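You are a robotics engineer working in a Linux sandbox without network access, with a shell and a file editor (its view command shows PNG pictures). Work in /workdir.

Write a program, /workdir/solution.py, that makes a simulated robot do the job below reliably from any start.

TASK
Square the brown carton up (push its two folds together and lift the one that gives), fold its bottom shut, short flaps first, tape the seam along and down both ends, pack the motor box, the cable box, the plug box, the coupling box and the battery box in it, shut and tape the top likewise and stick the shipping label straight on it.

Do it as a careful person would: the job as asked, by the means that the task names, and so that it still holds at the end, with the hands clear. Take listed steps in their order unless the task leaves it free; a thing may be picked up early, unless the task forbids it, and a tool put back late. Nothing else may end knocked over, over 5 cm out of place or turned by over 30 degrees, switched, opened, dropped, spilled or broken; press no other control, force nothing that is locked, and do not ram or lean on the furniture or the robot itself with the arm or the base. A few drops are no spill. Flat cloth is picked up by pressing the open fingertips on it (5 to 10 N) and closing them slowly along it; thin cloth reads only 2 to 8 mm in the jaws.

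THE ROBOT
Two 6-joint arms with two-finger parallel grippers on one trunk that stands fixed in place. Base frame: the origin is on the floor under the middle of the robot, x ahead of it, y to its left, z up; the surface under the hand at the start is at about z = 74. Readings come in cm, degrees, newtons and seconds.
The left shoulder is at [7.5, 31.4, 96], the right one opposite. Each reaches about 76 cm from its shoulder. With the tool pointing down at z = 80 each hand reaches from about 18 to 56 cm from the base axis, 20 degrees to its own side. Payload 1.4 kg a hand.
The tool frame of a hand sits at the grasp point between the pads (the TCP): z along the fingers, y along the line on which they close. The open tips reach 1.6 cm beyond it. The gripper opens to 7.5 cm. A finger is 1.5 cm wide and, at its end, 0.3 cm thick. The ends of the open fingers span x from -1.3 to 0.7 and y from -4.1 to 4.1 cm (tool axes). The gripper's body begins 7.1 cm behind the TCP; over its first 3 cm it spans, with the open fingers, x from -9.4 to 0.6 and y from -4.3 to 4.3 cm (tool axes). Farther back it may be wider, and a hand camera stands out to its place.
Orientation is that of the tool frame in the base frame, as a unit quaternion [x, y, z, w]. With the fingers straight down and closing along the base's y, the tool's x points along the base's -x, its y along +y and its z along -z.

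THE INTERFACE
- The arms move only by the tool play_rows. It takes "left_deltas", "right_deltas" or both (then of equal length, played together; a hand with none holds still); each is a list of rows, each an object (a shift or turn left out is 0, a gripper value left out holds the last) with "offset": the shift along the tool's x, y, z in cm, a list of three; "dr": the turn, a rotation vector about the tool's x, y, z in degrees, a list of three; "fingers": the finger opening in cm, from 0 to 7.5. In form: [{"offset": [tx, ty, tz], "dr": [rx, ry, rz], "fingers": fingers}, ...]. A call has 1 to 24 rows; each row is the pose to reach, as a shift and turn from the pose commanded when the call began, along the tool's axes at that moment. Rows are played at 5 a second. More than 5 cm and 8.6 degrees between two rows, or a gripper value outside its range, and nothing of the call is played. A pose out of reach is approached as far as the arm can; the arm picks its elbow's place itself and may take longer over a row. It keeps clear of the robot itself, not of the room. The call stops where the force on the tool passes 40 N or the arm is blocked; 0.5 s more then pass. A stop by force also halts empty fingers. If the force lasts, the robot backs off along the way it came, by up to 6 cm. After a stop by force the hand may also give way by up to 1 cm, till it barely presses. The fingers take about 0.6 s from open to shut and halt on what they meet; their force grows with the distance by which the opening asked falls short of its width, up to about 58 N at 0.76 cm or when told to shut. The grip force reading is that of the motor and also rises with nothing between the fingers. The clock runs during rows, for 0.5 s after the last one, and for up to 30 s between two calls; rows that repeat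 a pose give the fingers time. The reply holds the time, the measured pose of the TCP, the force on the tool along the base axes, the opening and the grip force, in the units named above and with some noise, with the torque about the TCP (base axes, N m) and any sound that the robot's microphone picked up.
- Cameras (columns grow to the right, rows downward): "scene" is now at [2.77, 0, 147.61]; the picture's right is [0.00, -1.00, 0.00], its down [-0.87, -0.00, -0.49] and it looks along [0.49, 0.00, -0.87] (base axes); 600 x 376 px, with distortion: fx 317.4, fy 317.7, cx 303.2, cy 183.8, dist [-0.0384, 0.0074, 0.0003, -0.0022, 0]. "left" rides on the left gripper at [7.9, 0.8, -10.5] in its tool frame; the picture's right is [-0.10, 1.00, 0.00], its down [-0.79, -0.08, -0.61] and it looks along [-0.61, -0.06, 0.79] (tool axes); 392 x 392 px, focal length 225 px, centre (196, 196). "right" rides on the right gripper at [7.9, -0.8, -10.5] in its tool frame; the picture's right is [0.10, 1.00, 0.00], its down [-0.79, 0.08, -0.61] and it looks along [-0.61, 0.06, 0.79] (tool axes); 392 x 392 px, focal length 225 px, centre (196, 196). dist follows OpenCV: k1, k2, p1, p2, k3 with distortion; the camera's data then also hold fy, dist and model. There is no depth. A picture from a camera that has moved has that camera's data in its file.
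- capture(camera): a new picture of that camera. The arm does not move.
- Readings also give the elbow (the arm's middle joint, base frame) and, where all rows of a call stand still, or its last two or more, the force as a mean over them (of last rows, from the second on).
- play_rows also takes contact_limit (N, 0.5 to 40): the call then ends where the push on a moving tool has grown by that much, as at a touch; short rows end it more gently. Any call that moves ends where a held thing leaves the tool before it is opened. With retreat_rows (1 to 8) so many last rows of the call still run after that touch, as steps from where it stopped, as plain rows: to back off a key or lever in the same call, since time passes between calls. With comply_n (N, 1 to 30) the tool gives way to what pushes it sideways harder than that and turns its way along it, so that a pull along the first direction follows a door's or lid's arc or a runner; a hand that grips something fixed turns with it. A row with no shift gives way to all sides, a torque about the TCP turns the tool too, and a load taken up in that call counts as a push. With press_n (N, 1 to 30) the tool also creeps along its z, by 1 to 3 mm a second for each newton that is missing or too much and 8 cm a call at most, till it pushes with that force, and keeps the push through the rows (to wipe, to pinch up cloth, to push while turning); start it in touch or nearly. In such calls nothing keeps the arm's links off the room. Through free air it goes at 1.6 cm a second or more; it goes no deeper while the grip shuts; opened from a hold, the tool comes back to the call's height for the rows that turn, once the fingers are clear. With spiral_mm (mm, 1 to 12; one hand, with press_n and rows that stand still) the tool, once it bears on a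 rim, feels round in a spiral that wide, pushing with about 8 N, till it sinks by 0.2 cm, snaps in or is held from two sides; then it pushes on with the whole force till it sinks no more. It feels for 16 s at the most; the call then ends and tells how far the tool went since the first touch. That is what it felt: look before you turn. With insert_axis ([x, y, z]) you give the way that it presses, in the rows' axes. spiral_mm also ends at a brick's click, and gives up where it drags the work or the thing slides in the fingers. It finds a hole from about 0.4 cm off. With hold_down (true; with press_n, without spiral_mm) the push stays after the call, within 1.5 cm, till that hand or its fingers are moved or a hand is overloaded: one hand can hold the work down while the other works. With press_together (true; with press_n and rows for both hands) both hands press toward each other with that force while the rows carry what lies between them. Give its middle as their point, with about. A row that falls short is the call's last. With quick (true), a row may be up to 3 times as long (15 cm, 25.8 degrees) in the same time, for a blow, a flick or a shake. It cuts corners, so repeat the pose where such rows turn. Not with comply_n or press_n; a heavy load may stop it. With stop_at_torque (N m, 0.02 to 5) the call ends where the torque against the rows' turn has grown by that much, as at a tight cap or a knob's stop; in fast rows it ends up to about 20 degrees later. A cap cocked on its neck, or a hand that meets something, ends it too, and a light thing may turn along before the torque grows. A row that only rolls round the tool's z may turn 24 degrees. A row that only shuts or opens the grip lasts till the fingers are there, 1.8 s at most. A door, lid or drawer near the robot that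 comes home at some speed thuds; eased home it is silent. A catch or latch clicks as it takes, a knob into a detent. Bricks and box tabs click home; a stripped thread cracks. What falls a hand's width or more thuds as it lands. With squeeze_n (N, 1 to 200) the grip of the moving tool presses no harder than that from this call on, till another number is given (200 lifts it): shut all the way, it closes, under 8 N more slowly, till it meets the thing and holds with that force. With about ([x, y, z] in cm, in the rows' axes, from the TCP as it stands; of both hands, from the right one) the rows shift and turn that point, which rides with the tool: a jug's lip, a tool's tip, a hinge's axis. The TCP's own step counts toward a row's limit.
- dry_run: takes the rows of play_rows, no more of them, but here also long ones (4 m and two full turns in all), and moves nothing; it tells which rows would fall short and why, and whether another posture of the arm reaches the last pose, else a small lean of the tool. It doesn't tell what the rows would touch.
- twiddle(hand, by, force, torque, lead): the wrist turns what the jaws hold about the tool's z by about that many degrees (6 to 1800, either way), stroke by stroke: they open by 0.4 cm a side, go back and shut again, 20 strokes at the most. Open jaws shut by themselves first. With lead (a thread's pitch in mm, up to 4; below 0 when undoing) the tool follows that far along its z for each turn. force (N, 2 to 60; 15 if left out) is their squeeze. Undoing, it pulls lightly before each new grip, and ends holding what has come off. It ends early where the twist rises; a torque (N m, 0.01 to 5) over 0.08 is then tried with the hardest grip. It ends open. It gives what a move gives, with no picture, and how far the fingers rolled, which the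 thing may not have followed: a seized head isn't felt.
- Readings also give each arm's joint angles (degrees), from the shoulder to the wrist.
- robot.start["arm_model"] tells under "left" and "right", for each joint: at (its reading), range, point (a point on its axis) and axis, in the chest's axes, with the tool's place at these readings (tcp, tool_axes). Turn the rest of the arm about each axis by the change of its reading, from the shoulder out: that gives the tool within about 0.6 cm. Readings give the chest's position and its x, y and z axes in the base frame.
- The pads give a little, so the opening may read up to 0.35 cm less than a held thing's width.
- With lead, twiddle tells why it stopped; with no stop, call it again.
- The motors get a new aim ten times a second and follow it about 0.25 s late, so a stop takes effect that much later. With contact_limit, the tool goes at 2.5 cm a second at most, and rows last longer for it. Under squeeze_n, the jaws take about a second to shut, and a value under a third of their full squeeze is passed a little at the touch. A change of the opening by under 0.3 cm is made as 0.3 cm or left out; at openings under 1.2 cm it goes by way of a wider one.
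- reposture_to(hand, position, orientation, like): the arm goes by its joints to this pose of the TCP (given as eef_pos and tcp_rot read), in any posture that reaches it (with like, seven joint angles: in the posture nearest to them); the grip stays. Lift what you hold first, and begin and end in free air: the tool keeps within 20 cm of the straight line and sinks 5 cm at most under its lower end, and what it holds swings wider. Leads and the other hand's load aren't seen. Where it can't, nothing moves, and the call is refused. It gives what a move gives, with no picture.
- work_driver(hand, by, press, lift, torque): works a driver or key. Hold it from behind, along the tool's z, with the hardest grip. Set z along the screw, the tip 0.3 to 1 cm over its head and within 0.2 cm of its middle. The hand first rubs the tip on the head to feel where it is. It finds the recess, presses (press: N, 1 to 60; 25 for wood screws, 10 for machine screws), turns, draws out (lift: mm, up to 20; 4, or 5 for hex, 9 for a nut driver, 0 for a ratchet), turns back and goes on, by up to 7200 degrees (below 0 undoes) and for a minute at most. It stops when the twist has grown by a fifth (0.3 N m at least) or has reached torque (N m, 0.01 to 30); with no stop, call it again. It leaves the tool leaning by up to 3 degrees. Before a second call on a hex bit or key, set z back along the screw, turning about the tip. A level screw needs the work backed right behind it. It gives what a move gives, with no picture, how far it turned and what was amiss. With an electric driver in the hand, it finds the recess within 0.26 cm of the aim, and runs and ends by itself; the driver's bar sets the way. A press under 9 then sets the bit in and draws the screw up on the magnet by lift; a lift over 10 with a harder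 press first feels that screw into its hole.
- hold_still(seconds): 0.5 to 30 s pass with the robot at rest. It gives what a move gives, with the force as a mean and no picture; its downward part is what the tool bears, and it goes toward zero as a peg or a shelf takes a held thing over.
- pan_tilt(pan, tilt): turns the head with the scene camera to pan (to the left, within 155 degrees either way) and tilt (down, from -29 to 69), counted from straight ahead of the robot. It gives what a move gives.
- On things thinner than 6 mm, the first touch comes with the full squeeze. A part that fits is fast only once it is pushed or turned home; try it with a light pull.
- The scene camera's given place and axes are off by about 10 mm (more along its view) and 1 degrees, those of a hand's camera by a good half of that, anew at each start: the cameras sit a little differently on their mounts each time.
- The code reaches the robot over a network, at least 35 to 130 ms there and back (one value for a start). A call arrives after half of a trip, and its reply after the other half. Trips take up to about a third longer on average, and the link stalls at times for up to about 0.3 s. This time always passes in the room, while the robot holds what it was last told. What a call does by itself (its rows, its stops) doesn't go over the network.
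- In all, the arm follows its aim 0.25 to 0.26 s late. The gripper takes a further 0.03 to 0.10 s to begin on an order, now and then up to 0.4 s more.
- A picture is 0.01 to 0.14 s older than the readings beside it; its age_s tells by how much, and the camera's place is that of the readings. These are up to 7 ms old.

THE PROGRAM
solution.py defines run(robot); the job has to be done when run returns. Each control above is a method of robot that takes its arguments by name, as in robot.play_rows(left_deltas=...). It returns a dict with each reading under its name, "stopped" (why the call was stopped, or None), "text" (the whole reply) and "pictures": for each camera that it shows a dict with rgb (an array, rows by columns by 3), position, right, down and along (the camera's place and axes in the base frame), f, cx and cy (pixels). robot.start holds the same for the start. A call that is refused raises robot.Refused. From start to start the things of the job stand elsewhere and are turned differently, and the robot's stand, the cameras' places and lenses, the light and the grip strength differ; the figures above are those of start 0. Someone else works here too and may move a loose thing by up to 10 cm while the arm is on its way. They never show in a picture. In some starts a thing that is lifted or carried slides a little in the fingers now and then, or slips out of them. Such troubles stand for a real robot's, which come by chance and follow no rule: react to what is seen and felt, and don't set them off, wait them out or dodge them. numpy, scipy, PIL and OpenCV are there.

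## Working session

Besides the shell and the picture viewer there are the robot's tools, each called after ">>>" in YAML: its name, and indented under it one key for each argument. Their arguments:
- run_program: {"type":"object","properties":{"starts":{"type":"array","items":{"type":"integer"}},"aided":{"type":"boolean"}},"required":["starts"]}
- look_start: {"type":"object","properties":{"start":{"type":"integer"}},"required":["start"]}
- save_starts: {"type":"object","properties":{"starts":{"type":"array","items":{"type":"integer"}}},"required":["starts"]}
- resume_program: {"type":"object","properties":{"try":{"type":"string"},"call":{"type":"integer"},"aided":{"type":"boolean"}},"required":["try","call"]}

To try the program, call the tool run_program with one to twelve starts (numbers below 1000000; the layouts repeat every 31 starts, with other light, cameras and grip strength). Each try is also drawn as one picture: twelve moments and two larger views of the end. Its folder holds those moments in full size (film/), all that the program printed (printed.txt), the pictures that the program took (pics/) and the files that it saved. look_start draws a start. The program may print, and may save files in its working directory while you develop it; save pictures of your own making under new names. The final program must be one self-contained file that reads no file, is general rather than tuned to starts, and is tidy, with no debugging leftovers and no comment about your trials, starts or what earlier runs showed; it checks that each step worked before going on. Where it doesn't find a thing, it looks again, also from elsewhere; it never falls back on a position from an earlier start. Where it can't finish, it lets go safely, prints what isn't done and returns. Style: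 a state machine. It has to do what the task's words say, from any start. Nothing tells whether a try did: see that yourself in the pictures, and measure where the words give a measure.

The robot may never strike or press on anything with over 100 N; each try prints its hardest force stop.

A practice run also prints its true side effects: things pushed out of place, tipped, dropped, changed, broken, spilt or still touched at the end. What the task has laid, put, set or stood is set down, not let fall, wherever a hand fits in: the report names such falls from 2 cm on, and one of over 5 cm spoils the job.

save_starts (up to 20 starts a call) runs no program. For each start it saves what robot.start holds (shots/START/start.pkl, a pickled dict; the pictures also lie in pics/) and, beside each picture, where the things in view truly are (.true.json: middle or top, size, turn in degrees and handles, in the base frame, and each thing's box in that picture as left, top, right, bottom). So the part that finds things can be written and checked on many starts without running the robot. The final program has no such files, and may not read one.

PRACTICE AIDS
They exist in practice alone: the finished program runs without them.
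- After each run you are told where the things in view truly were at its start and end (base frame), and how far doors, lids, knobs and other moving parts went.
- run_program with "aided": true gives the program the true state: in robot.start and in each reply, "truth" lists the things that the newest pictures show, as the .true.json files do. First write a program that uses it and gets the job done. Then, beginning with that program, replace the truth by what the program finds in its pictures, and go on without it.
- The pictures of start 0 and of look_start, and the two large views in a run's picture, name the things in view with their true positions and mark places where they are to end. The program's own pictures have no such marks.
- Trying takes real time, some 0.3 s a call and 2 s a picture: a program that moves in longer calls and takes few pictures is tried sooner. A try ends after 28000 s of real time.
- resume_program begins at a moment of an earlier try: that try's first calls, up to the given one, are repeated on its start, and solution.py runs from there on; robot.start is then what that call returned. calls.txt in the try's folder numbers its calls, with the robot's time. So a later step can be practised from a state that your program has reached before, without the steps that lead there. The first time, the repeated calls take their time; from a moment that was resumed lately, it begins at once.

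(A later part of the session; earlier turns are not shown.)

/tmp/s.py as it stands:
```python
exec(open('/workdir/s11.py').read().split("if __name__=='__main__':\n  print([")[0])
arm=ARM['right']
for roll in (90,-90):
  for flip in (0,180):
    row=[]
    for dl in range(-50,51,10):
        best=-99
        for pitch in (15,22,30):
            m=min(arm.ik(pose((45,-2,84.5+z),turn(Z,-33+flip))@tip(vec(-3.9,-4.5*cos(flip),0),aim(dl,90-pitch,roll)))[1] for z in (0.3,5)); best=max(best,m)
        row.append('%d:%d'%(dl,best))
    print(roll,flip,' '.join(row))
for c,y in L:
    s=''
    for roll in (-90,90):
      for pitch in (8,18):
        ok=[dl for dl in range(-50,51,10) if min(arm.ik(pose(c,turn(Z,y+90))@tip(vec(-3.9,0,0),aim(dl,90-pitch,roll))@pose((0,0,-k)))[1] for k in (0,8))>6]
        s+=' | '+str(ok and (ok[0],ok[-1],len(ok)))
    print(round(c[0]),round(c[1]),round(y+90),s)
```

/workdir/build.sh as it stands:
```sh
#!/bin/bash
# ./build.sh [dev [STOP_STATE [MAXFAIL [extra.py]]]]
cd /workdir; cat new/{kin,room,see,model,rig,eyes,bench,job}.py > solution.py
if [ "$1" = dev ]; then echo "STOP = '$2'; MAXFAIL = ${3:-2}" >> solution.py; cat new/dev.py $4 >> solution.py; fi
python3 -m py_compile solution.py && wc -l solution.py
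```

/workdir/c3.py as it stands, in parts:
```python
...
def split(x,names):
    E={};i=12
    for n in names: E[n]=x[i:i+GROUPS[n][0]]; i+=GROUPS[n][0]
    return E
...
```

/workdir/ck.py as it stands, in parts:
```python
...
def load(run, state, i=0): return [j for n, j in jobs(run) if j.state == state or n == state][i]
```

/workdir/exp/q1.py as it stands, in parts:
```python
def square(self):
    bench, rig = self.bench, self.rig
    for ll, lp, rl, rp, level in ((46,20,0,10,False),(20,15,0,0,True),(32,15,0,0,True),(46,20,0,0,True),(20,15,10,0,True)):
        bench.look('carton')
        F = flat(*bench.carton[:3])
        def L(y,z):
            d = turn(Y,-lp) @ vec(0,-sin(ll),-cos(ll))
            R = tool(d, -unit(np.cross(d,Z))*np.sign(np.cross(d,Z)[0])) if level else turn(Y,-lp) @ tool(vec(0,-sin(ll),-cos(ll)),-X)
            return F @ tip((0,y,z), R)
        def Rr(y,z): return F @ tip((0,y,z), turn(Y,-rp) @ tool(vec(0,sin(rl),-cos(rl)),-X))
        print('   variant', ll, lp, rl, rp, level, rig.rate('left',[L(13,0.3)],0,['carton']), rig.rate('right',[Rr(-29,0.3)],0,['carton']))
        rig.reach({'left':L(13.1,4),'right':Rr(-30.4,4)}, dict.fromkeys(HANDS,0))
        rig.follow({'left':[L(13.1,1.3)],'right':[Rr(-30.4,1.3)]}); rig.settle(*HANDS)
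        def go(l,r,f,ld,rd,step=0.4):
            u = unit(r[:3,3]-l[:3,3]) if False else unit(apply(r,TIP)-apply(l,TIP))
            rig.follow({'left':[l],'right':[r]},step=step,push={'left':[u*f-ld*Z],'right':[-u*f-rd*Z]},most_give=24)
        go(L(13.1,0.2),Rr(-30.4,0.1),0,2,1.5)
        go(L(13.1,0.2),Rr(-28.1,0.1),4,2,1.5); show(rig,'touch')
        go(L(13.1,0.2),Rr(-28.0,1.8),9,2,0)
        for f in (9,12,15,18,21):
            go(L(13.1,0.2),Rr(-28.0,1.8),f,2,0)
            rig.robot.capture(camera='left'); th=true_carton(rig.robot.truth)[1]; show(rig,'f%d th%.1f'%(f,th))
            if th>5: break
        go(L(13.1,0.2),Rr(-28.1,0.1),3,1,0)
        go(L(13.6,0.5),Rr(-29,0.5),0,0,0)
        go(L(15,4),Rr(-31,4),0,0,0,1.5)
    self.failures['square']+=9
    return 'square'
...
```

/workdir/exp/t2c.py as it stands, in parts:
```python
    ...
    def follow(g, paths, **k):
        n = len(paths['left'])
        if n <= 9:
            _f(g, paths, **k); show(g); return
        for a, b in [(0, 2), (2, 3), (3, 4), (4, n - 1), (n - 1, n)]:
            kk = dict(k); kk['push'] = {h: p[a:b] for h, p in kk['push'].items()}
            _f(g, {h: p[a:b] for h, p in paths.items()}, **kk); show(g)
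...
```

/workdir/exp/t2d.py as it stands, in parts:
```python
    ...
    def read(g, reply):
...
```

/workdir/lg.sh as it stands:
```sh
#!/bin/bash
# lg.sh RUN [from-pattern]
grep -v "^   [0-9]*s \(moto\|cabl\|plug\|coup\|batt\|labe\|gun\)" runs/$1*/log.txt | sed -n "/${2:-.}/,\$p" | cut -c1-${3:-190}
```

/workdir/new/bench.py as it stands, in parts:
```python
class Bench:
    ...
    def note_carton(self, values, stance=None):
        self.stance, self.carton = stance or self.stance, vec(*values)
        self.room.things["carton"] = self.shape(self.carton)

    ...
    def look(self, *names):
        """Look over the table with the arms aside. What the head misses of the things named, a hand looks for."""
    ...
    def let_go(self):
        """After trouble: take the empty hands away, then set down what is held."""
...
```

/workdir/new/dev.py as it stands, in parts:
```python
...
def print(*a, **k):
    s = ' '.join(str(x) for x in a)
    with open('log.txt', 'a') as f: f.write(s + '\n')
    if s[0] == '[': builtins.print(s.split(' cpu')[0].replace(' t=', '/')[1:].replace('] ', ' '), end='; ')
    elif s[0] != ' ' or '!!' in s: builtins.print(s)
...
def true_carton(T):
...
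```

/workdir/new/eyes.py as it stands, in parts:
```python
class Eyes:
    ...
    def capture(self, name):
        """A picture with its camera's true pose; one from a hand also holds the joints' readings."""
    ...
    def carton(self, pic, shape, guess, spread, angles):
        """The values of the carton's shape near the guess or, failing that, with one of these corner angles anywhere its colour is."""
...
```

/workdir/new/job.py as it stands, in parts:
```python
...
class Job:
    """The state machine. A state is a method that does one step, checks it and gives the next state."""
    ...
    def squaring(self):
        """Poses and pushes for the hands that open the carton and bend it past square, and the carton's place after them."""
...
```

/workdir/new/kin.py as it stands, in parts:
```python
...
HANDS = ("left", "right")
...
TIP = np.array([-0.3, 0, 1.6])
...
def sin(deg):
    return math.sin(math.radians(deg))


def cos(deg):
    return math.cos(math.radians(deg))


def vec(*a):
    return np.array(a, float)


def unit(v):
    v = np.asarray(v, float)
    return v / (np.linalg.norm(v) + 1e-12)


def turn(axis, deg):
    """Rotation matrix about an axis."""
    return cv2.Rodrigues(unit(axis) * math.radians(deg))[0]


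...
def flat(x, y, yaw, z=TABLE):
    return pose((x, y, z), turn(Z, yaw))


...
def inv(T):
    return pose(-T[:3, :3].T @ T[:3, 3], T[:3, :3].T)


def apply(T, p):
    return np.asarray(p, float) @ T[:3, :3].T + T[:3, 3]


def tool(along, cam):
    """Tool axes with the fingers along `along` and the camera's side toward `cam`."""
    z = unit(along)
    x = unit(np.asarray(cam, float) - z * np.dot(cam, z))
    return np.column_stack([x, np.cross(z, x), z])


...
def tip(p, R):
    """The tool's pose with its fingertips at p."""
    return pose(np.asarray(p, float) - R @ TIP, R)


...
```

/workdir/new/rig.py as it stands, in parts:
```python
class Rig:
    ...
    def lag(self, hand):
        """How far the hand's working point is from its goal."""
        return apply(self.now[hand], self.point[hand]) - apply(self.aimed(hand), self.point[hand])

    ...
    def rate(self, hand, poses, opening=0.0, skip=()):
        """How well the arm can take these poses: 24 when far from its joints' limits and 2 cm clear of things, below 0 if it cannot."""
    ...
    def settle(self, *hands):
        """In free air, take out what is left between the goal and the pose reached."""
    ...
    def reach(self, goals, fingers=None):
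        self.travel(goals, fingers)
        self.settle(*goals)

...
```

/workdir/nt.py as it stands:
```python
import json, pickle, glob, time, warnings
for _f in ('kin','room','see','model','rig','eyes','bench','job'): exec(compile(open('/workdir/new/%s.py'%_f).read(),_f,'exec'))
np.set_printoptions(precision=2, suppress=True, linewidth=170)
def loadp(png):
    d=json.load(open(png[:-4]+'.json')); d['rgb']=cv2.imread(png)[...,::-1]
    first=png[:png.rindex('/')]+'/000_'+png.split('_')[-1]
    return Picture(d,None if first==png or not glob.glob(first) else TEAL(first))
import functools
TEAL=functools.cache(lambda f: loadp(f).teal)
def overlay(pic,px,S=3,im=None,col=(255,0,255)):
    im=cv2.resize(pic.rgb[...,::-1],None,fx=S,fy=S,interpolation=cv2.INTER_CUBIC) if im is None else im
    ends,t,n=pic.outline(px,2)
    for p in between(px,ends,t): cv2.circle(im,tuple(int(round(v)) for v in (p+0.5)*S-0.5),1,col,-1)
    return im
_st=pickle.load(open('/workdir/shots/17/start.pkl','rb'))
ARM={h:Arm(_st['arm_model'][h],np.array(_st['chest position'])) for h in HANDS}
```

```bash
cd /workdir; cat > a_.py <<'E'
from nt import *
LAY=pickle.load(open('layouts.pkl','rb'))
class Robot:
    class Refused(Exception): pass
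    def __init__(s,n): s.start=pickle.load(open(f'shots/{n}/start.pkl','rb'))
j=Job(Robot(17)); rig=j.rig
for n in range(20):
    j.bench.note_carton(vec(*LAY[n]['carton'],2),'lying')
    P,F,pl=j.squaring()
    C=flat(*LAY[n]['carton'])
    print(n,np.round(LAY[n]['carton']),'folds',apply(C,(0,12.3,0))[:2].round(),apply(C,(0,-28.8,0))[:2].round(),'rate',[round(rig.rate(h,P[h],0,['carton'])) for h in HANDS],'first',[round(rig.rate(h,P[h][:8],0,['carton'])) for h in HANDS],'along',apply(inv(C)@P['left'][3],TIP)[0].round(),'pitch',[round(np.degrees(np.arctan2((inv(C)@P[h][3])[0,2],-(inv(C)@P[h][3])[2,2]))) for h in HANDS],np.round(pl))
E
python3 a_.py
```

```text
0 [35.  5. 14.] folds [32. 17.] [ 42. -23.] rate [3, 12] first [3, 12] along 0.0 pitch [0, 0] [37.  0. 14.]
1 [32.  8. 25.] folds [27. 19.] [ 44. -18.] rate [1, 12] first [1, 12] along 3.0 pitch [-20, 10] [36. -1. 25.]
2 [39. -1. -4.] folds [40. 11.] [ 37. -30.] rate [3, 12] first [3, 12] along 0.0 pitch [0, 0] [39. -1. -4.]
3 [43.  1. 26.] folds [37. 12.] [ 55. -25.] rate [3, 12] first [3, 12] along -0.0 pitch [0, 10] [43.  1. 26.]
4 [ 49.  -5. -14.] folds [52.  7.] [ 42. -33.] rate [3, 12] first [3, 12] along -0.0 pitch [10, 0] [ 47. -14. -14.]
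5 [46. -4. 18.] folds [42.  8.] [ 55. -31.] rate [3, 12] first [3, 12] along -0.0 pitch [0, 10] [46. -4. 18.]
6 [ 40.  -5. -21.] folds [44.  6.] [ 30. -32.] rate [2, 12] first [3, 12] along 0.0 pitch [0, 0] [ 38. -10. -21.]
7 [ 50.  11. -15.] folds [53. 23.] [ 42. -16.] rate [3, 12] first [3, 12] along -3.0 pitch [30, 10] [ 47.   2. -15.]
8 [ 39.   7. -16.] folds [42. 18.] [ 31. -21.] rate [3, 12] first [3, 12] along 0.0 pitch [0, 0] [ 36.  -3. -16.]
9 [ 38.  -6. -29.] folds [44.  4.] [ 24. -32.] rate [3, 8] first [3, 9] along -0.0 pitch [10, -20] [ 33. -15. -29.]
10 [44.  1. -9.] folds [45. 13.] [ 39. -27.] rate [2, 12] first [3, 12] along 0.0 pitch [0, 0] [44.  1. -9.]
11 [49.  4.  0.] folds [49. 16.] [ 49. -25.] rate [3, 12] first [3, 12] along 0.0 pitch [0, 10] [49. -2.  0.]
12 [ 47.  -1. -29.] folds [53. 10.] [ 33. -26.] rate [1, 12] first [3, 12] along -3.0 pitch [30, 0] [ 42. -10. -29.]
13 [39. 14.  0.] folds [39. 26.] [ 39. -15.] rate [3, 11] first [3, 12] along 0.0 pitch [0, 0] [39.  4.  0.]
14 [44.  8.  0.] folds [44. 21.] [ 44. -20.] rate [3, 12] first [3, 12] along 0.0 pitch [0, 10] [44. -2.  0.]
15 [38. -3. 14.] folds [35.  9.] [ 45. -31.] rate [3, 12] first [3, 12] along -0.0 pitch [0, 0] [38. -3. 14.]
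16 [42. -7.  3.] folds [41.  6.] [ 43. -36.] rate [3, 12] first [3, 12] along 0.0 pitch [0, 0] [42. -7.  3.]
17 [39.  8.  0.] folds [39. 21.] [ 39. -20.] rate [3, 12] first [3, 12] along 0.0 pitch [0, 0] [39. -2.  0.]
18 [49. 11. 12.] folds [47. 23.] [ 55. -17.] rate [3, 12] first [3, 12] along 0.0 pitch [0, 20] [51.  1. 12.]
19 [44.  6.  0.] folds [44. 18.] [ 44. -23.] rate [3, 11] first [3, 12] along 0.0 pitch [0, 0] [44.  1.  0.]
```

```bash
cd /workdir; cut -c1-900 runs/116_start36/printed.txt | head -5;  python3 - <<'E'
s=open('exp/q1.py').read()
s=s.replace("((46,20,0,10,False),(20,15,0,0,True),(32,15,0,0,True),(46,20,0,0,True),(20,15,10,0,True))","((46,0,0,10,False),(46,-20,0,10,False),(20,0,0,10,False),(20,-20,0,10,True),(32,0,0,10,False),(20,0,12,10,False),(20,0,-8,10,False),(46,0,0,10,False))")
open('exp/q1.py','w').write(s)
E
./build.sh dev none 1 exp/q1.py
```

```text
1/2 calibrate; 57/102 survey; 61/106 stage_gun; 87/140 clear; 108/167 clear; 131/200 clear; 151/231 clear; 154/236 square; Could not square the carton up: its folds do not give.
172/270 square; 188/308 turn_over; 202/335 bottom_short; 211/358 bottom_long; 236/410 tape_bottom;    !! call 249 stopped: stopped in row 2 (right hand): the arm was blocked; the commanded pose is now the measured one
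Could not tape the bottom: a move was cut short (stopped in row 2 (right hand): the arm was blocked; the commanded pose is now the measured one).
272/476 tape_bottom;    !! call 307 short {'right': (array([ 96.,   8.,   0., 131., -43., 139., -52.]), array([ 16. ,  13.1, 102.9]))}
Could not tape the bottom: a move was cut short (right hand out of reach, approached as far as the arm can: row 6 (row 6: the arm would meet the robot's body; short by 1.2 cm and 2.0 degrees)).
2026 solution.py
```

>>> resume_program:
  try: "116_start36"
  call: 154
  aided: true

```text
start 36: the program ran to its end; ended at 298 s after 54 calls; force stops 0; side effects: none; picture: runs/121_start36/film.png
truly, at the start (base frame, cm): motor box middle [29.4, 34.7, 76.1], turned 141.0 degrees; brown carton inside top [41.8, -5.0, 82.8], turned -72.0 degrees; cable box middle [43.1, 36.5, 75.8], turned -53.0 degrees; plug box middle [46.1, 23.4, 75.6], turned 46.0 degrees; coupling box middle [61.2, 18.5, 76.0], turned -121.0 degrees; battery box middle [65.6, 9.7, 75.3], turned -130.0 degrees; shipping label middle [69.2, -41.6, 81.5], turned -75.0 degrees; brown carton left bottom flap middle [36.4, -3.1, 74.9], turned to 0.0 degrees (shut 90.0, open 0.0); brown carton front bottom flap middle [37.1, -6.6, 74.2], turned to 0.0 degrees (shut 90.0, open 0.0); brown carton left wall middle [44.9, -0.3, 74.9], turned to 2.0 degrees (shut 90.0, open 0.0); brown carton back bottom flap middle [42.3, -22.7, 75.2], turned to 0.0 degrees (shut 90.0, open 0.0); brown carton back wall middle [51.2, -19.8, 75.2], turned to 178.0 degrees (shut 90.0, open 0.0); brown carton left top flap middle [53.5, 2.4, 74.9], turned to 0.0 degrees (shut 90.0, open 0.0); brown carton front top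 flap middle [54.9, -0.8, 74.2], turned to 0.0 degrees (shut 90.0, open 0.0); brown carton back top flap middle [60.2, -16.9, 75.2], turned to 0.0 degrees (shut 90.0, open 0.0)
truly, at the end (base frame, cm): brown carton middle [44.2, 4.1, 74.2], turned -75.0 degrees; motor box middle [29.4, 34.7, 76.1], turned 141.0 degrees; brown carton inside top [39.9, 2.9, 82.8], turned -75.0 degrees; cable box middle [43.1, 36.5, 75.8], turned -53.0 degrees; plug box middle [60.1, 33.4, 75.6], turned 5.0 degrees; coupling box middle [52.4, 43.0, 76.0], turned -74.0 degrees; battery box middle [43.7, 49.5, 75.3], turned -62.0 degrees; shipping label middle [69.2, -41.6, 81.5], turned -75.0 degrees; red tape gun middle [46.0, -51.8, 76.9], turned 35.0 degrees; brown carton back bottom flap middle [39.6, -14.8, 75.2], turned to 0.1 degrees (shut 90.0, open 0.0)
truly, parts that move: brown carton left bottom flap turns from 90 (shut) to 0 (open) degrees: 0 at the start, 0 to 0 on the way, 0 at the end; brown carton front bottom flap turns from 90 (shut) to 0 (open) degrees: 0 at the start, 0 to 0 on the way, 0 at the end; brown carton left wall turns from 90 (shut) to 0 (open) degrees: 2 at the start, 2 to 2 on the way, 2 at the end; brown carton back bottom flap turns from 90 (shut) to 0 (open) degrees: 0 at the start, 0 to 0.1 on the way, 0.1 at the end; brown carton back wall turns from 90 (shut) to 0 (open) degrees: 178 at the start, 178 to 178 on the way, 178 at the end; brown carton left top flap turns from 90 (shut) to 0 (open) degrees: 0 at the start, 0 to 0 on the way, 0 at the end; brown carton front top flap turns from 90 (shut) to 0 (open) degrees: 0 at the start, 0 to 0.1 on the way, 0.1 at the end; brown carton back top flap turns from 90 (shut) to 0 (open) degrees: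 0 at the start, 0 to 0.1 on the way, 0.1 at the end
155/237 square;    !! call 200 stopped: stopped in row 1 (right hand): the arm was blocked; the commanded pose is now the measured one
Could not square the carton up: a move was cut short (stopped in row 1 (right hand): the arm was blocked; the commanded pose is now the measured one).
208/298 square;
```

```bash
cd /workdir; ./lg.sh 121 . 170 | sed 's/\[ */[/g; s/  */ /g'
```

```text
[155 t=237] square cpu1
 156s carton [46 -3 18 1] q0.99
 variant 46 0 0 10 False 5.214997520454529 14.69698090444059
 166 touch l [41.4 8.5 74.1] lag[-0.2 -0.5 -0.1] F[-2. 4. 2.] | r [54. -30.4 73.6] lag[-0.2 -0.2 -0.5] F[11. -5. -2.]
 169 f9 th2.0 l [41.5 8.4 74.2] lag[-0.1 -0.6 -0. ] F[-3. 10. 4.] | r [53.8 -30.1 75.5] lag[-0.3 0. -0.3] F[4. -11. -3.]
 171 f12 th2.0 l [41.4 8.3 74.2] lag[-0.2 -0.7 0. ] F[-6. 12. 5.] | r [53.9 -29.9 75.5] lag[-0.3 0.2 -0.3] F[3. -14. -2.]
 173 f15 th2.0 l [41.4 8.3 74.3] lag[-0.1 -0.7 0.1] F[-9. 14. 4.] | r [53.9 -29.8 75.6] lag[-0.3 0.4 -0.2] F[8. -17. -3.]
 175 f18 th2.0 l [41.4 8.2 74.3] lag[-0.2 -0.8 0.1] F[-8. 18. 4.] | r [53.8 -29.6 75.6] lag[-0.4 0.6 -0.2] F[7. -20. -3.]
 177 f21 th2.0 l [41.4 8.1 74.3] lag[-0.2 -0.9 0.1] F[-8. 20. 3.] | r [53.8 -29.4 75.6] lag[-0.3 0.7 -0.2] F[7. -23. -3.]
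 182s carton [45 -3 18 1] q0.99
 variant 46 -20 0 10 False 3.2350090410057075 14.69698090444042
 192 touch l [42. 9.5 74.2] lag[0.5 -0.5 -0. ] F[-6. 2. 4.] | r [53.8 -29.7 73.6] lag[-0.2 -0.4 -0.5] F[11. -6. -0.]
 195 f9 th2.0 l [42. 9.3 74.3] lag[0.5 -0.6 0.1] F[-8. 8. 4.] | r [53.2 -29.5 75.2] lag[-0.8 -0.3 -0.6] F[2. -10. -4.]
 197 f12 th2.0 l [42. 9.3 74.3] lag[0.5 -0.6 0.1] F[-8. 11. 4.] | r [53.2 -29.3 75.5] lag[-0.7 -0.1 -0.3] F[2. -14. -4.]
 199 f15 th2.0 l [42. 9.2 74.4] lag[0.5 -0.7 0.2] F[-9. 13. 4.] | r [53.3 -29.2 75.5] lag[-0.7 0. -0.3] F[6. -16. -3.]
 !! call 200 stopped: stopped in row 1 (right hand): the arm was blocked; the commanded pose is now the measured one
Could not square the carton up: a move was cut short (stopped in row 1 (right hand): the arm was blocked; the commanded pose is now the measured one).
[208 t=298] square cpu3
```

```bash
cd /workdir; cat > exp/q1.py <<'E'
VAR=((46,0,0,10,False),(20,0,0,10,False),(32,0,0,10,False),(32,0,12,10,False),(32,0,22,10,False),(32,0,-8,10,False),(46,0,12,10,False),(32,0,0,0,False))
def square(self):
    bench, rig = self.bench, self.rig
    for ll, lp, rl, rp, level in VAR:
      try:
        bench.look('carton')
        F = flat(*bench.carton[:3])
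        def L(y,z):
            d = turn(Y,-lp) @ vec(0,-sin(ll),-cos(ll))
            R = tool(d, -unit(np.cross(d,Z))*np.sign(np.cross(d,Z)[0])) if level else turn(Y,-lp) @ tool(vec(0,-sin(ll),-cos(ll)),-X)
            return F @ tip((0,y,z), R)
        def Rr(y,z): return F @ tip((0,y,z), turn(Y,-rp) @ tool(vec(0,sin(rl),-cos(rl)),-X))
        rig.reach({'left':L(12.8,4),'right':Rr(-30.4,4)}, dict.fromkeys(HANDS,0))
        rig.follow({'left':[L(12.8,1.3)],'right':[Rr(-30.4,1.3)]}); rig.settle(*HANDS)
        def go(l,r,f,ld,rd,step=0.4,fl=1):
            u = unit(apply(r,TIP)-apply(l,TIP))
            rig.follow({'left':[l],'right':[r]},step=step,push={'left':[u*f*fl-ld*Z],'right':[-u*f-rd*Z]},most_give=24)
        go(L(12.8,0.2),Rr(-30.4,0.1),0,2,1.5)
        go(L(12.8,0.2),Rr(-28.3,0.1),4,2,1.5)
        out=''
        for z,f in ((1.5,9),(2.5,15),(3.5,15),(5,15),(6.5,15),(8,18)):
            go(L(12.8,0.2),Rr(12.8-math.sqrt(41.1**2-z*z),z),f,3,0,0.5)
            rig.robot.capture(camera='left'); th=true_carton(rig.robot.truth)[1]; out+=' z%.1f:%.0f(%.0f)'%(z,th,np.linalg.norm(rig.robot.last['right_force']))
            if th>5: break
        print('   variant', ll, lp, rl, rp, out, 'lagL',rig.lag('left'),'lagR',rig.lag('right'))
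        go(L(12.8,0.2),Rr(-28.3,0.3),3,1,0,0.8)
        go(L(13.3,0.5),Rr(-29.2,0.5),0,0,0)
        go(L(15,4),Rr(-31,4),0,0,0,1.5)
      except Trouble as e: print('   trouble',e); bench.let_go()
    self.failures['square']+=9
    return 'square'
Job.square=square
E
./build.sh dev none 1 exp/q1.py
```

```text
2029 solution.py
```

>>> resume_program:
  try: "121_start36"
  call: 154
  aided: true

```text
start 36: the program ran to its end; ended at 464 s after 196 calls; force stops 0; side effects: none; picture: runs/122_start36/film.png
truly, at the start (base frame, cm): motor box middle [29.4, 34.7, 76.1], turned 141.0 degrees; brown carton inside top [41.8, -5.0, 82.8], turned -72.0 degrees; cable box middle [43.1, 36.5, 75.8], turned -53.0 degrees; plug box middle [46.1, 23.4, 75.6], turned 46.0 degrees; coupling box middle [61.2, 18.5, 76.0], turned -121.0 degrees; battery box middle [65.6, 9.7, 75.3], turned -130.0 degrees; shipping label middle [69.2, -41.6, 81.5], turned -75.0 degrees; brown carton left bottom flap middle [36.4, -3.1, 74.9], turned to 0.0 degrees (shut 90.0, open 0.0); brown carton front bottom flap middle [37.1, -6.6, 74.2], turned to 0.0 degrees (shut 90.0, open 0.0); brown carton left wall middle [44.9, -0.3, 74.9], turned to 2.0 degrees (shut 90.0, open 0.0); brown carton back bottom flap middle [42.3, -22.7, 75.2], turned to 0.0 degrees (shut 90.0, open 0.0); brown carton back wall middle [51.2, -19.8, 75.2], turned to 178.0 degrees (shut 90.0, open 0.0); brown carton left top flap middle [53.5, 2.4, 74.9], turned to 0.0 degrees (shut 90.0, open 0.0); brown carton front top flap middle [54.9, -0.8, 74.2], turned to 0.0 degrees (shut 90.0, open 0.0); brown carton back top flap middle [60.2, -16.9, 75.2], turned to 0.0 degrees (shut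 90.0, open 0.0)
truly, at the end (base frame, cm): brown carton middle [43.4, 7.3, 74.2], turned -76.0 degrees; motor box middle [29.4, 34.7, 76.1], turned 141.0 degrees; brown carton inside top [39.1, 6.2, 82.8], turned -76.0 degrees; cable box middle [43.1, 36.5, 75.8], turned -53.0 degrees; plug box middle [60.1, 33.4, 75.6], turned 5.0 degrees; coupling box middle [52.4, 43.0, 76.0], turned -74.0 degrees; battery box middle [43.7, 49.5, 75.3], turned -62.0 degrees; brown carton right wall middle [48.5, -12.6, 74.5], turned to 2.0 degrees (shut 90.0, open 0.0); brown carton left wall middle [42.6, 10.7, 74.9], turned to 2.0 degrees (shut 90.0, open 0.0); brown carton right bottom flap middle [39.7, -14.8, 74.5], turned to -0.0 degrees (shut 90.0, open 0.0); brown carton back wall middle [47.6, -9.2, 75.2], turned to 178.0 degrees (shut 90.0, open 0.0); brown carton left top flap middle [51.3, 12.9, 74.9], turned to 0.0 degrees (shut 90.0, open 0.0); brown carton left bottom flap middle [33.9, 8.5, 74.9], turned to 0.0 degrees (shut 90.0, open 0.0); brown carton back bottom flap middle [38.5, -11.5, 75.2], turned to 0.1 degrees (shut 90.0, open 0.0); brown carton back top flap middle [56.7, -6.9, 75.2], turned to 0.1 degrees (shut 90.0, open 0.0); brown carton front top flap middle [52.5, 9.6, 74.2], turned to 0.1 degrees (shut 90.0, open 0.0)
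truly, parts that move: brown carton left bottom flap turns from 90 (shut) to 0 (open) degrees: 0 at the start, 0 to 0 on the way, 0 at the end; brown carton front bottom flap turns from 90 (shut) to 0 (open) degrees: 0 at the start, 0 to 0 on the way, 0 at the end; brown carton left wall turns from 90 (shut) to 0 (open) degrees: 2 at the start, 2 to 11.5 on the way, 2 at the end; brown carton back bottom flap turns from 90 (shut) to 0 (open) degrees: 0 at the start, 0 to 0.1 on the way, 0.1 at the end; brown carton back wall turns from 90 (shut) to 0 (open) degrees: 178 at the start, 168.5 to 178 on the way, 178 at the end; brown carton left top flap turns from 90 (shut) to 0 (open) degrees: 0 at the start, 0 to 0 on the way, 0 at the end; brown carton front top flap turns from 90 (shut) to 0 (open) degrees: 0 at the start, 0 to 0.1 on the way, 0.1 at the end; brown carton back top flap turns from 90 (shut) to 0 (open) degrees: 0 at the start, 0 to 0.1 on the way, 0.1 at the end
155/237 square; Not done: square the carton up; stand the carton bottom up; fold the bottom's short flaps; fold the bottom's long flaps; tape the bottom; turn the carton upright; pack the boxes; fold the top's short flaps; fold the top's long flaps; tape the top; stick the label on; put the tape gun back
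```

```bash
cd /workdir; ./lg.sh 122 . 170 | sed 's/\[ */[/g; s/  */ /g'
```

```text
[155 t=237] square cpu1
 156s carton [46 -3 18 1] q0.99
 variant 46 0 0 10 z1.5:2(11) z2.5:12(17) lagL [-0.4 -0.6 -0.2] lagR [-0.6 0.7 -0.2]
 172s carton [45 -3 18 1] q0.99
 variant 20 0 0 10 z1.5:2(4) z2.5:2(5) z3.5:2(5) z5.0:2(4) z6.5:2(4) z8.0:2(4) lagL [3.6 -9.1 4.7] lagR [-6.3 9.2 -1.5]
 198s carton [44 4 14 1] q0.99
 variant 32 0 0 10 z1.5:2(12) z2.5:2(18) z3.5:2(16) z5.0:2(17) z6.5:2(16) z8.0:2(19) lagL [-0.3 -0.8 -0.2] lagR [-0.1 0.6 -0.4]
 222s carton [44 4 14 1] q0.99
 variant 32 0 12 10 z1.5:2(12) z2.5:2(17) z3.5:2(17) z5.0:2(17) z6.5:2(17) z8.0:2(18) lagL [-0.1 -0.9 -0.1] lagR [-0.1 0.5 -0.4]
 246s carton [44 5 14 1] q0.99
 variant 32 0 22 10 z1.5:2(10) z2.5:2(17) z3.5:2(17) z5.0:2(16) z6.5:2(15) z8.0:2(19) lagL [0.1 -0.6 -0.3] lagR [-0. 1. -0.1]
 273s carton [44 5 14 1] q0.99
 variant 32 0 -8 10 z1.5:2(11) z2.5:2(17) z3.5:2(17) z5.0:2(16) z6.5:2(17) z8.0:2(19) lagL [-0.4 -0.8 -0.2] lagR [0.3 0.5 -0.2]
 298s carton [43 6 14 1] q0.99
 variant 46 0 12 10 z1.5:2(10) z2.5:2(16) z3.5:2(17) z5.0:2(17) z6.5:2(16) z8.0:2(18) lagL [0.3 -0.3 -0.3] lagR [-0.6 0.8 -0.4]
 325s carton [43 7 14 1] q0.99
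 variant 32 0 0 0 z1.5:2(14) z2.5:2(18) z3.5:2(17) z5.0:2(17) z6.5:2(17) z8.0:2(19) lagL [-0.1 -0.7 -0.2] lagR [0.3 0.8 -0.3]
Not done: square the carton up; stand the carton bottom up; fold the bottom's short flaps; fold the bottom's long flaps; tape the bottom; turn the carton upright; pack th
```

```bash
cd /workdir; python3 - <<'E'
s=open('exp/q1.py').read()
s=s.replace(s.split('\n')[0],"VAR=((46,0,0,10,3),(56,0,0,10,3),(66,0,0,10,3),(56,0,-8,10,3),(56,0,12,10,3),(46,0,-8,10,3),(46,0,0,10,0),(56,0,0,10,0),(56,0,0,10,7),(46,0,0,10,7),(56,-20,0,10,3),(46,0,0,10,3))")
s=s.replace("for ll, lp, rl, rp, level in VAR:","for ll, lp, rl, rp, ld in VAR:\n      level=False")
s=s.replace("((1.5,9),(2.5,15),(3.5,15),(5,15),(6.5,15),(8,18))","((1.5,9),(2.2,12),(3,15),(4.5,18),(6,21))").replace("z),f,3,0,0.5)","z),f,ld,0,0.5)")
s=s.replace("rig.robot.capture(camera='left'); th","\n            if f==9: continue\n            rig.robot.capture(camera='left'); th").replace("print('   variant', ll, lp, rl, rp,","print('   variant', ll, lp, rl, rp, ld,").replace("L(12.8,","L(12.5,").replace("12.8-math","12.5-math").replace("-28.3","-28.6")
open('exp/q1.py','w').write(s)
E
./build.sh dev none 1 exp/q1.py
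```

```text
2032 solution.py
```

>>> resume_program:
  try: "122_start36"
  call: 154
  aided: true

```text
start 36: the program ran to its end; ended at 541 s after 242 calls; force stops 0; side effects: none; picture: runs/123_start36/film.png
truly, at the start (base frame, cm): motor box middle [29.4, 34.7, 76.1], turned 141.0 degrees; brown carton inside top [41.8, -5.0, 82.8], turned -72.0 degrees; cable box middle [43.1, 36.5, 75.8], turned -53.0 degrees; plug box middle [46.1, 23.4, 75.6], turned 46.0 degrees; coupling box middle [61.2, 18.5, 76.0], turned -121.0 degrees; battery box middle [65.6, 9.7, 75.3], turned -130.0 degrees; shipping label middle [69.2, -41.6, 81.5], turned -75.0 degrees; brown carton left bottom flap middle [36.4, -3.1, 74.9], turned to 0.0 degrees (shut 90.0, open 0.0); brown carton front bottom flap middle [37.1, -6.6, 74.2], turned to 0.0 degrees (shut 90.0, open 0.0); brown carton left wall middle [44.9, -0.3, 74.9], turned to 2.0 degrees (shut 90.0, open 0.0); brown carton back bottom flap middle [42.3, -22.7, 75.2], turned to 0.0 degrees (shut 90.0, open 0.0); brown carton back wall middle [51.2, -19.8, 75.2], turned to 178.0 degrees (shut 90.0, open 0.0); brown carton left top flap middle [53.5, 2.4, 74.9], turned to 0.0 degrees (shut 90.0, open 0.0); brown carton front top flap middle [54.9, -0.8, 74.2], turned to 0.0 degrees (shut 90.0, open 0.0); brown carton back top flap middle [60.2, -16.9, 75.2], turned to 0.0 degrees (shut 90.0, open 0.0)
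truly, at the end (base frame, cm): brown carton middle [44.3, 7.1, 74.2], turned -77.0 degrees; motor box middle [29.4, 34.7, 76.1], turned 141.0 degrees; brown carton inside top [40.0, 6.1, 82.8], turned -77.0 degrees; cable box middle [43.1, 36.5, 75.8], turned -53.0 degrees; plug box middle [60.1, 33.4, 75.6], turned 5.0 degrees; battery box middle [43.7, 49.5, 75.3], turned -62.0 degrees; shipping label middle [69.2, -41.6, 81.5], turned -75.0 degrees; brown carton right wall middle [49.0, -12.9, 74.5], turned to 2.0 degrees (shut 90.0, open 0.0); brown carton left wall middle [43.5, 10.5, 74.9], turned to 2.0 degrees (shut 90.0, open 0.0); brown carton right bottom flap middle [40.3, -14.9, 74.5], turned to -0.0 degrees (shut 90.0, open 0.0); brown carton back wall middle [48.2, -9.4, 75.2], turned to 178.0 degrees (shut 90.0, open 0.0); brown carton left bottom flap middle [34.8, 8.4, 74.9], turned to 0.0 degrees (shut 90.0, open 0.0); brown carton left top flap middle [52.3, 12.6, 74.8], turned to 0.3 degrees (shut 90.0, open 0.0); brown carton back bottom flap middle [39.1, -11.6, 75.2], turned to 0.1 degrees (shut 90.0, open 0.0); brown carton back top flap middle [57.4, -7.3, 75.2], turned to 0.1 degrees (shut 90.0, open 0.0); brown carton front bottom flap middle [35.2, 4.9, 74.2], turned to 0.0 degrees (shut 90.0, open 0.0)
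truly, parts that move: brown carton left bottom flap turns from 90 (shut) to 0 (open) degrees: 0 at the start, 0 to 0 on the way, 0 at the end; brown carton front bottom flap turns from 90 (shut) to 0 (open) degrees: 0 at the start, 0 to 0 on the way, 0 at the end; brown carton left wall turns from 90 (shut) to 0 (open) degrees: 2 at the start, 2 to 13.1 on the way, 2 at the end; brown carton back bottom flap turns from 90 (shut) to 0 (open) degrees: 0 at the start, 0 to 0.1 on the way, 0.1 at the end; brown carton back wall turns from 90 (shut) to 0 (open) degrees: 178 at the start, 166.8 to 178 on the way, 178 at the end; brown carton left top flap turns from 90 (shut) to 0 (open) degrees: 0 at the start, 0 to 0.3 on the way, 0.3 at the end; brown carton front top flap turns from 90 (shut) to 0 (open) degrees: 0 at the start, 0 to 0.2 on the way, 0 at the end; brown carton back top flap turns from 90 (shut) to 0 (open) degrees: 0 at the start, 0 to 0.1 on the way, 0.1 at the end
155/237 square; Not done: square the carton up; stand the carton bottom up; fold the bottom's short flaps; fold the bottom's long flaps; tape the bottom; turn the carton upright; pack the boxes; fold the top's short flaps; fold the top's long flaps; tape the top; stick the label on; put the tape gun back
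```

```bash
cd /workdir; ./lg.sh 123 . 170 | grep -v "s carton" | sed 's/\[ */[/g; s/  */ /g'
```

```text
[155 t=237] square cpu1
 variant 46 0 0 10 3 z2.2:2(13) z3.0:2(16) z4.5:2(19) z6.0:2(23) lagL [-0.1 -0.8 0. ] lagR [-0.8 0.6 -0.3]
 variant 56 0 0 10 3 z2.2:9(14) lagL [-0.4 -0.5 -0.3] lagR [-0.5 0.4 -0.3]
 variant 66 0 0 10 3 z2.2:2(13) z3.0:2(15) z4.5:2(18) z6.0:2(21) lagL [0.5 0.2 0.2] lagR [-1.7 1.1 -0.8]
 variant 56 0 -8 10 3 z2.2:2(13) z3.0:2(17) z4.5:2(20) z6.0:2(23) lagL [-0.1 -0.7 0. ] lagR [-0.7 0.5 -0.4]
 variant 56 0 12 10 3 z2.2:2(14) z3.0:2(17) z4.5:2(20) z6.0:2(22) lagL [-0.2 -0.8 0. ] lagR [-0.4 0.9 -0.2]
 variant 46 0 -8 10 3 z2.2:3(15) z3.0:13(16) lagL [-0.3 -0.7 -0.2] lagR [-0.4 0.4 -0.1]
 variant 46 0 0 10 0 z2.2:2(14) z3.0:2(17) z4.5:2(19) z6.0:2(24) lagL [-0.3 -1. 0.2] lagR [-0.7 0.5 -0.4]
 variant 56 0 0 10 0 z2.2:5(13) z3.0:13(15) lagL [-0.4 -0.7 -0.1] lagR [-0.4 0.7 -0.1]
 variant 56 0 0 10 7 z2.2:8(14) lagL [-0.3 -0.5 -0.4] lagR [-0.2 0.5 -0.2]
 variant 46 0 0 10 7 z2.2:6(14) lagL [-0.4 -0.6 -0.3] lagR [-0.3 0.3 -0.5]
 variant 56 -20 0 10 3 z2.2:2(3) z3.0:2(4) z4.5:2(4) z6.0:2(4) lagL [0.8 -4.4 2.2] lagR [-6.1 11.1 -0.6]
 variant 46 0 0 10 3 z2.2:6(15) lagL [-0.2 -0.9 -0.3] lagR [-0.2 -0.1 -0.3]
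Not done: square the carton up; stand the carton bottom up; fold the bottom's short flaps; fold the bottom's long flaps; tape the bottom; turn the carton upright; pack th
```

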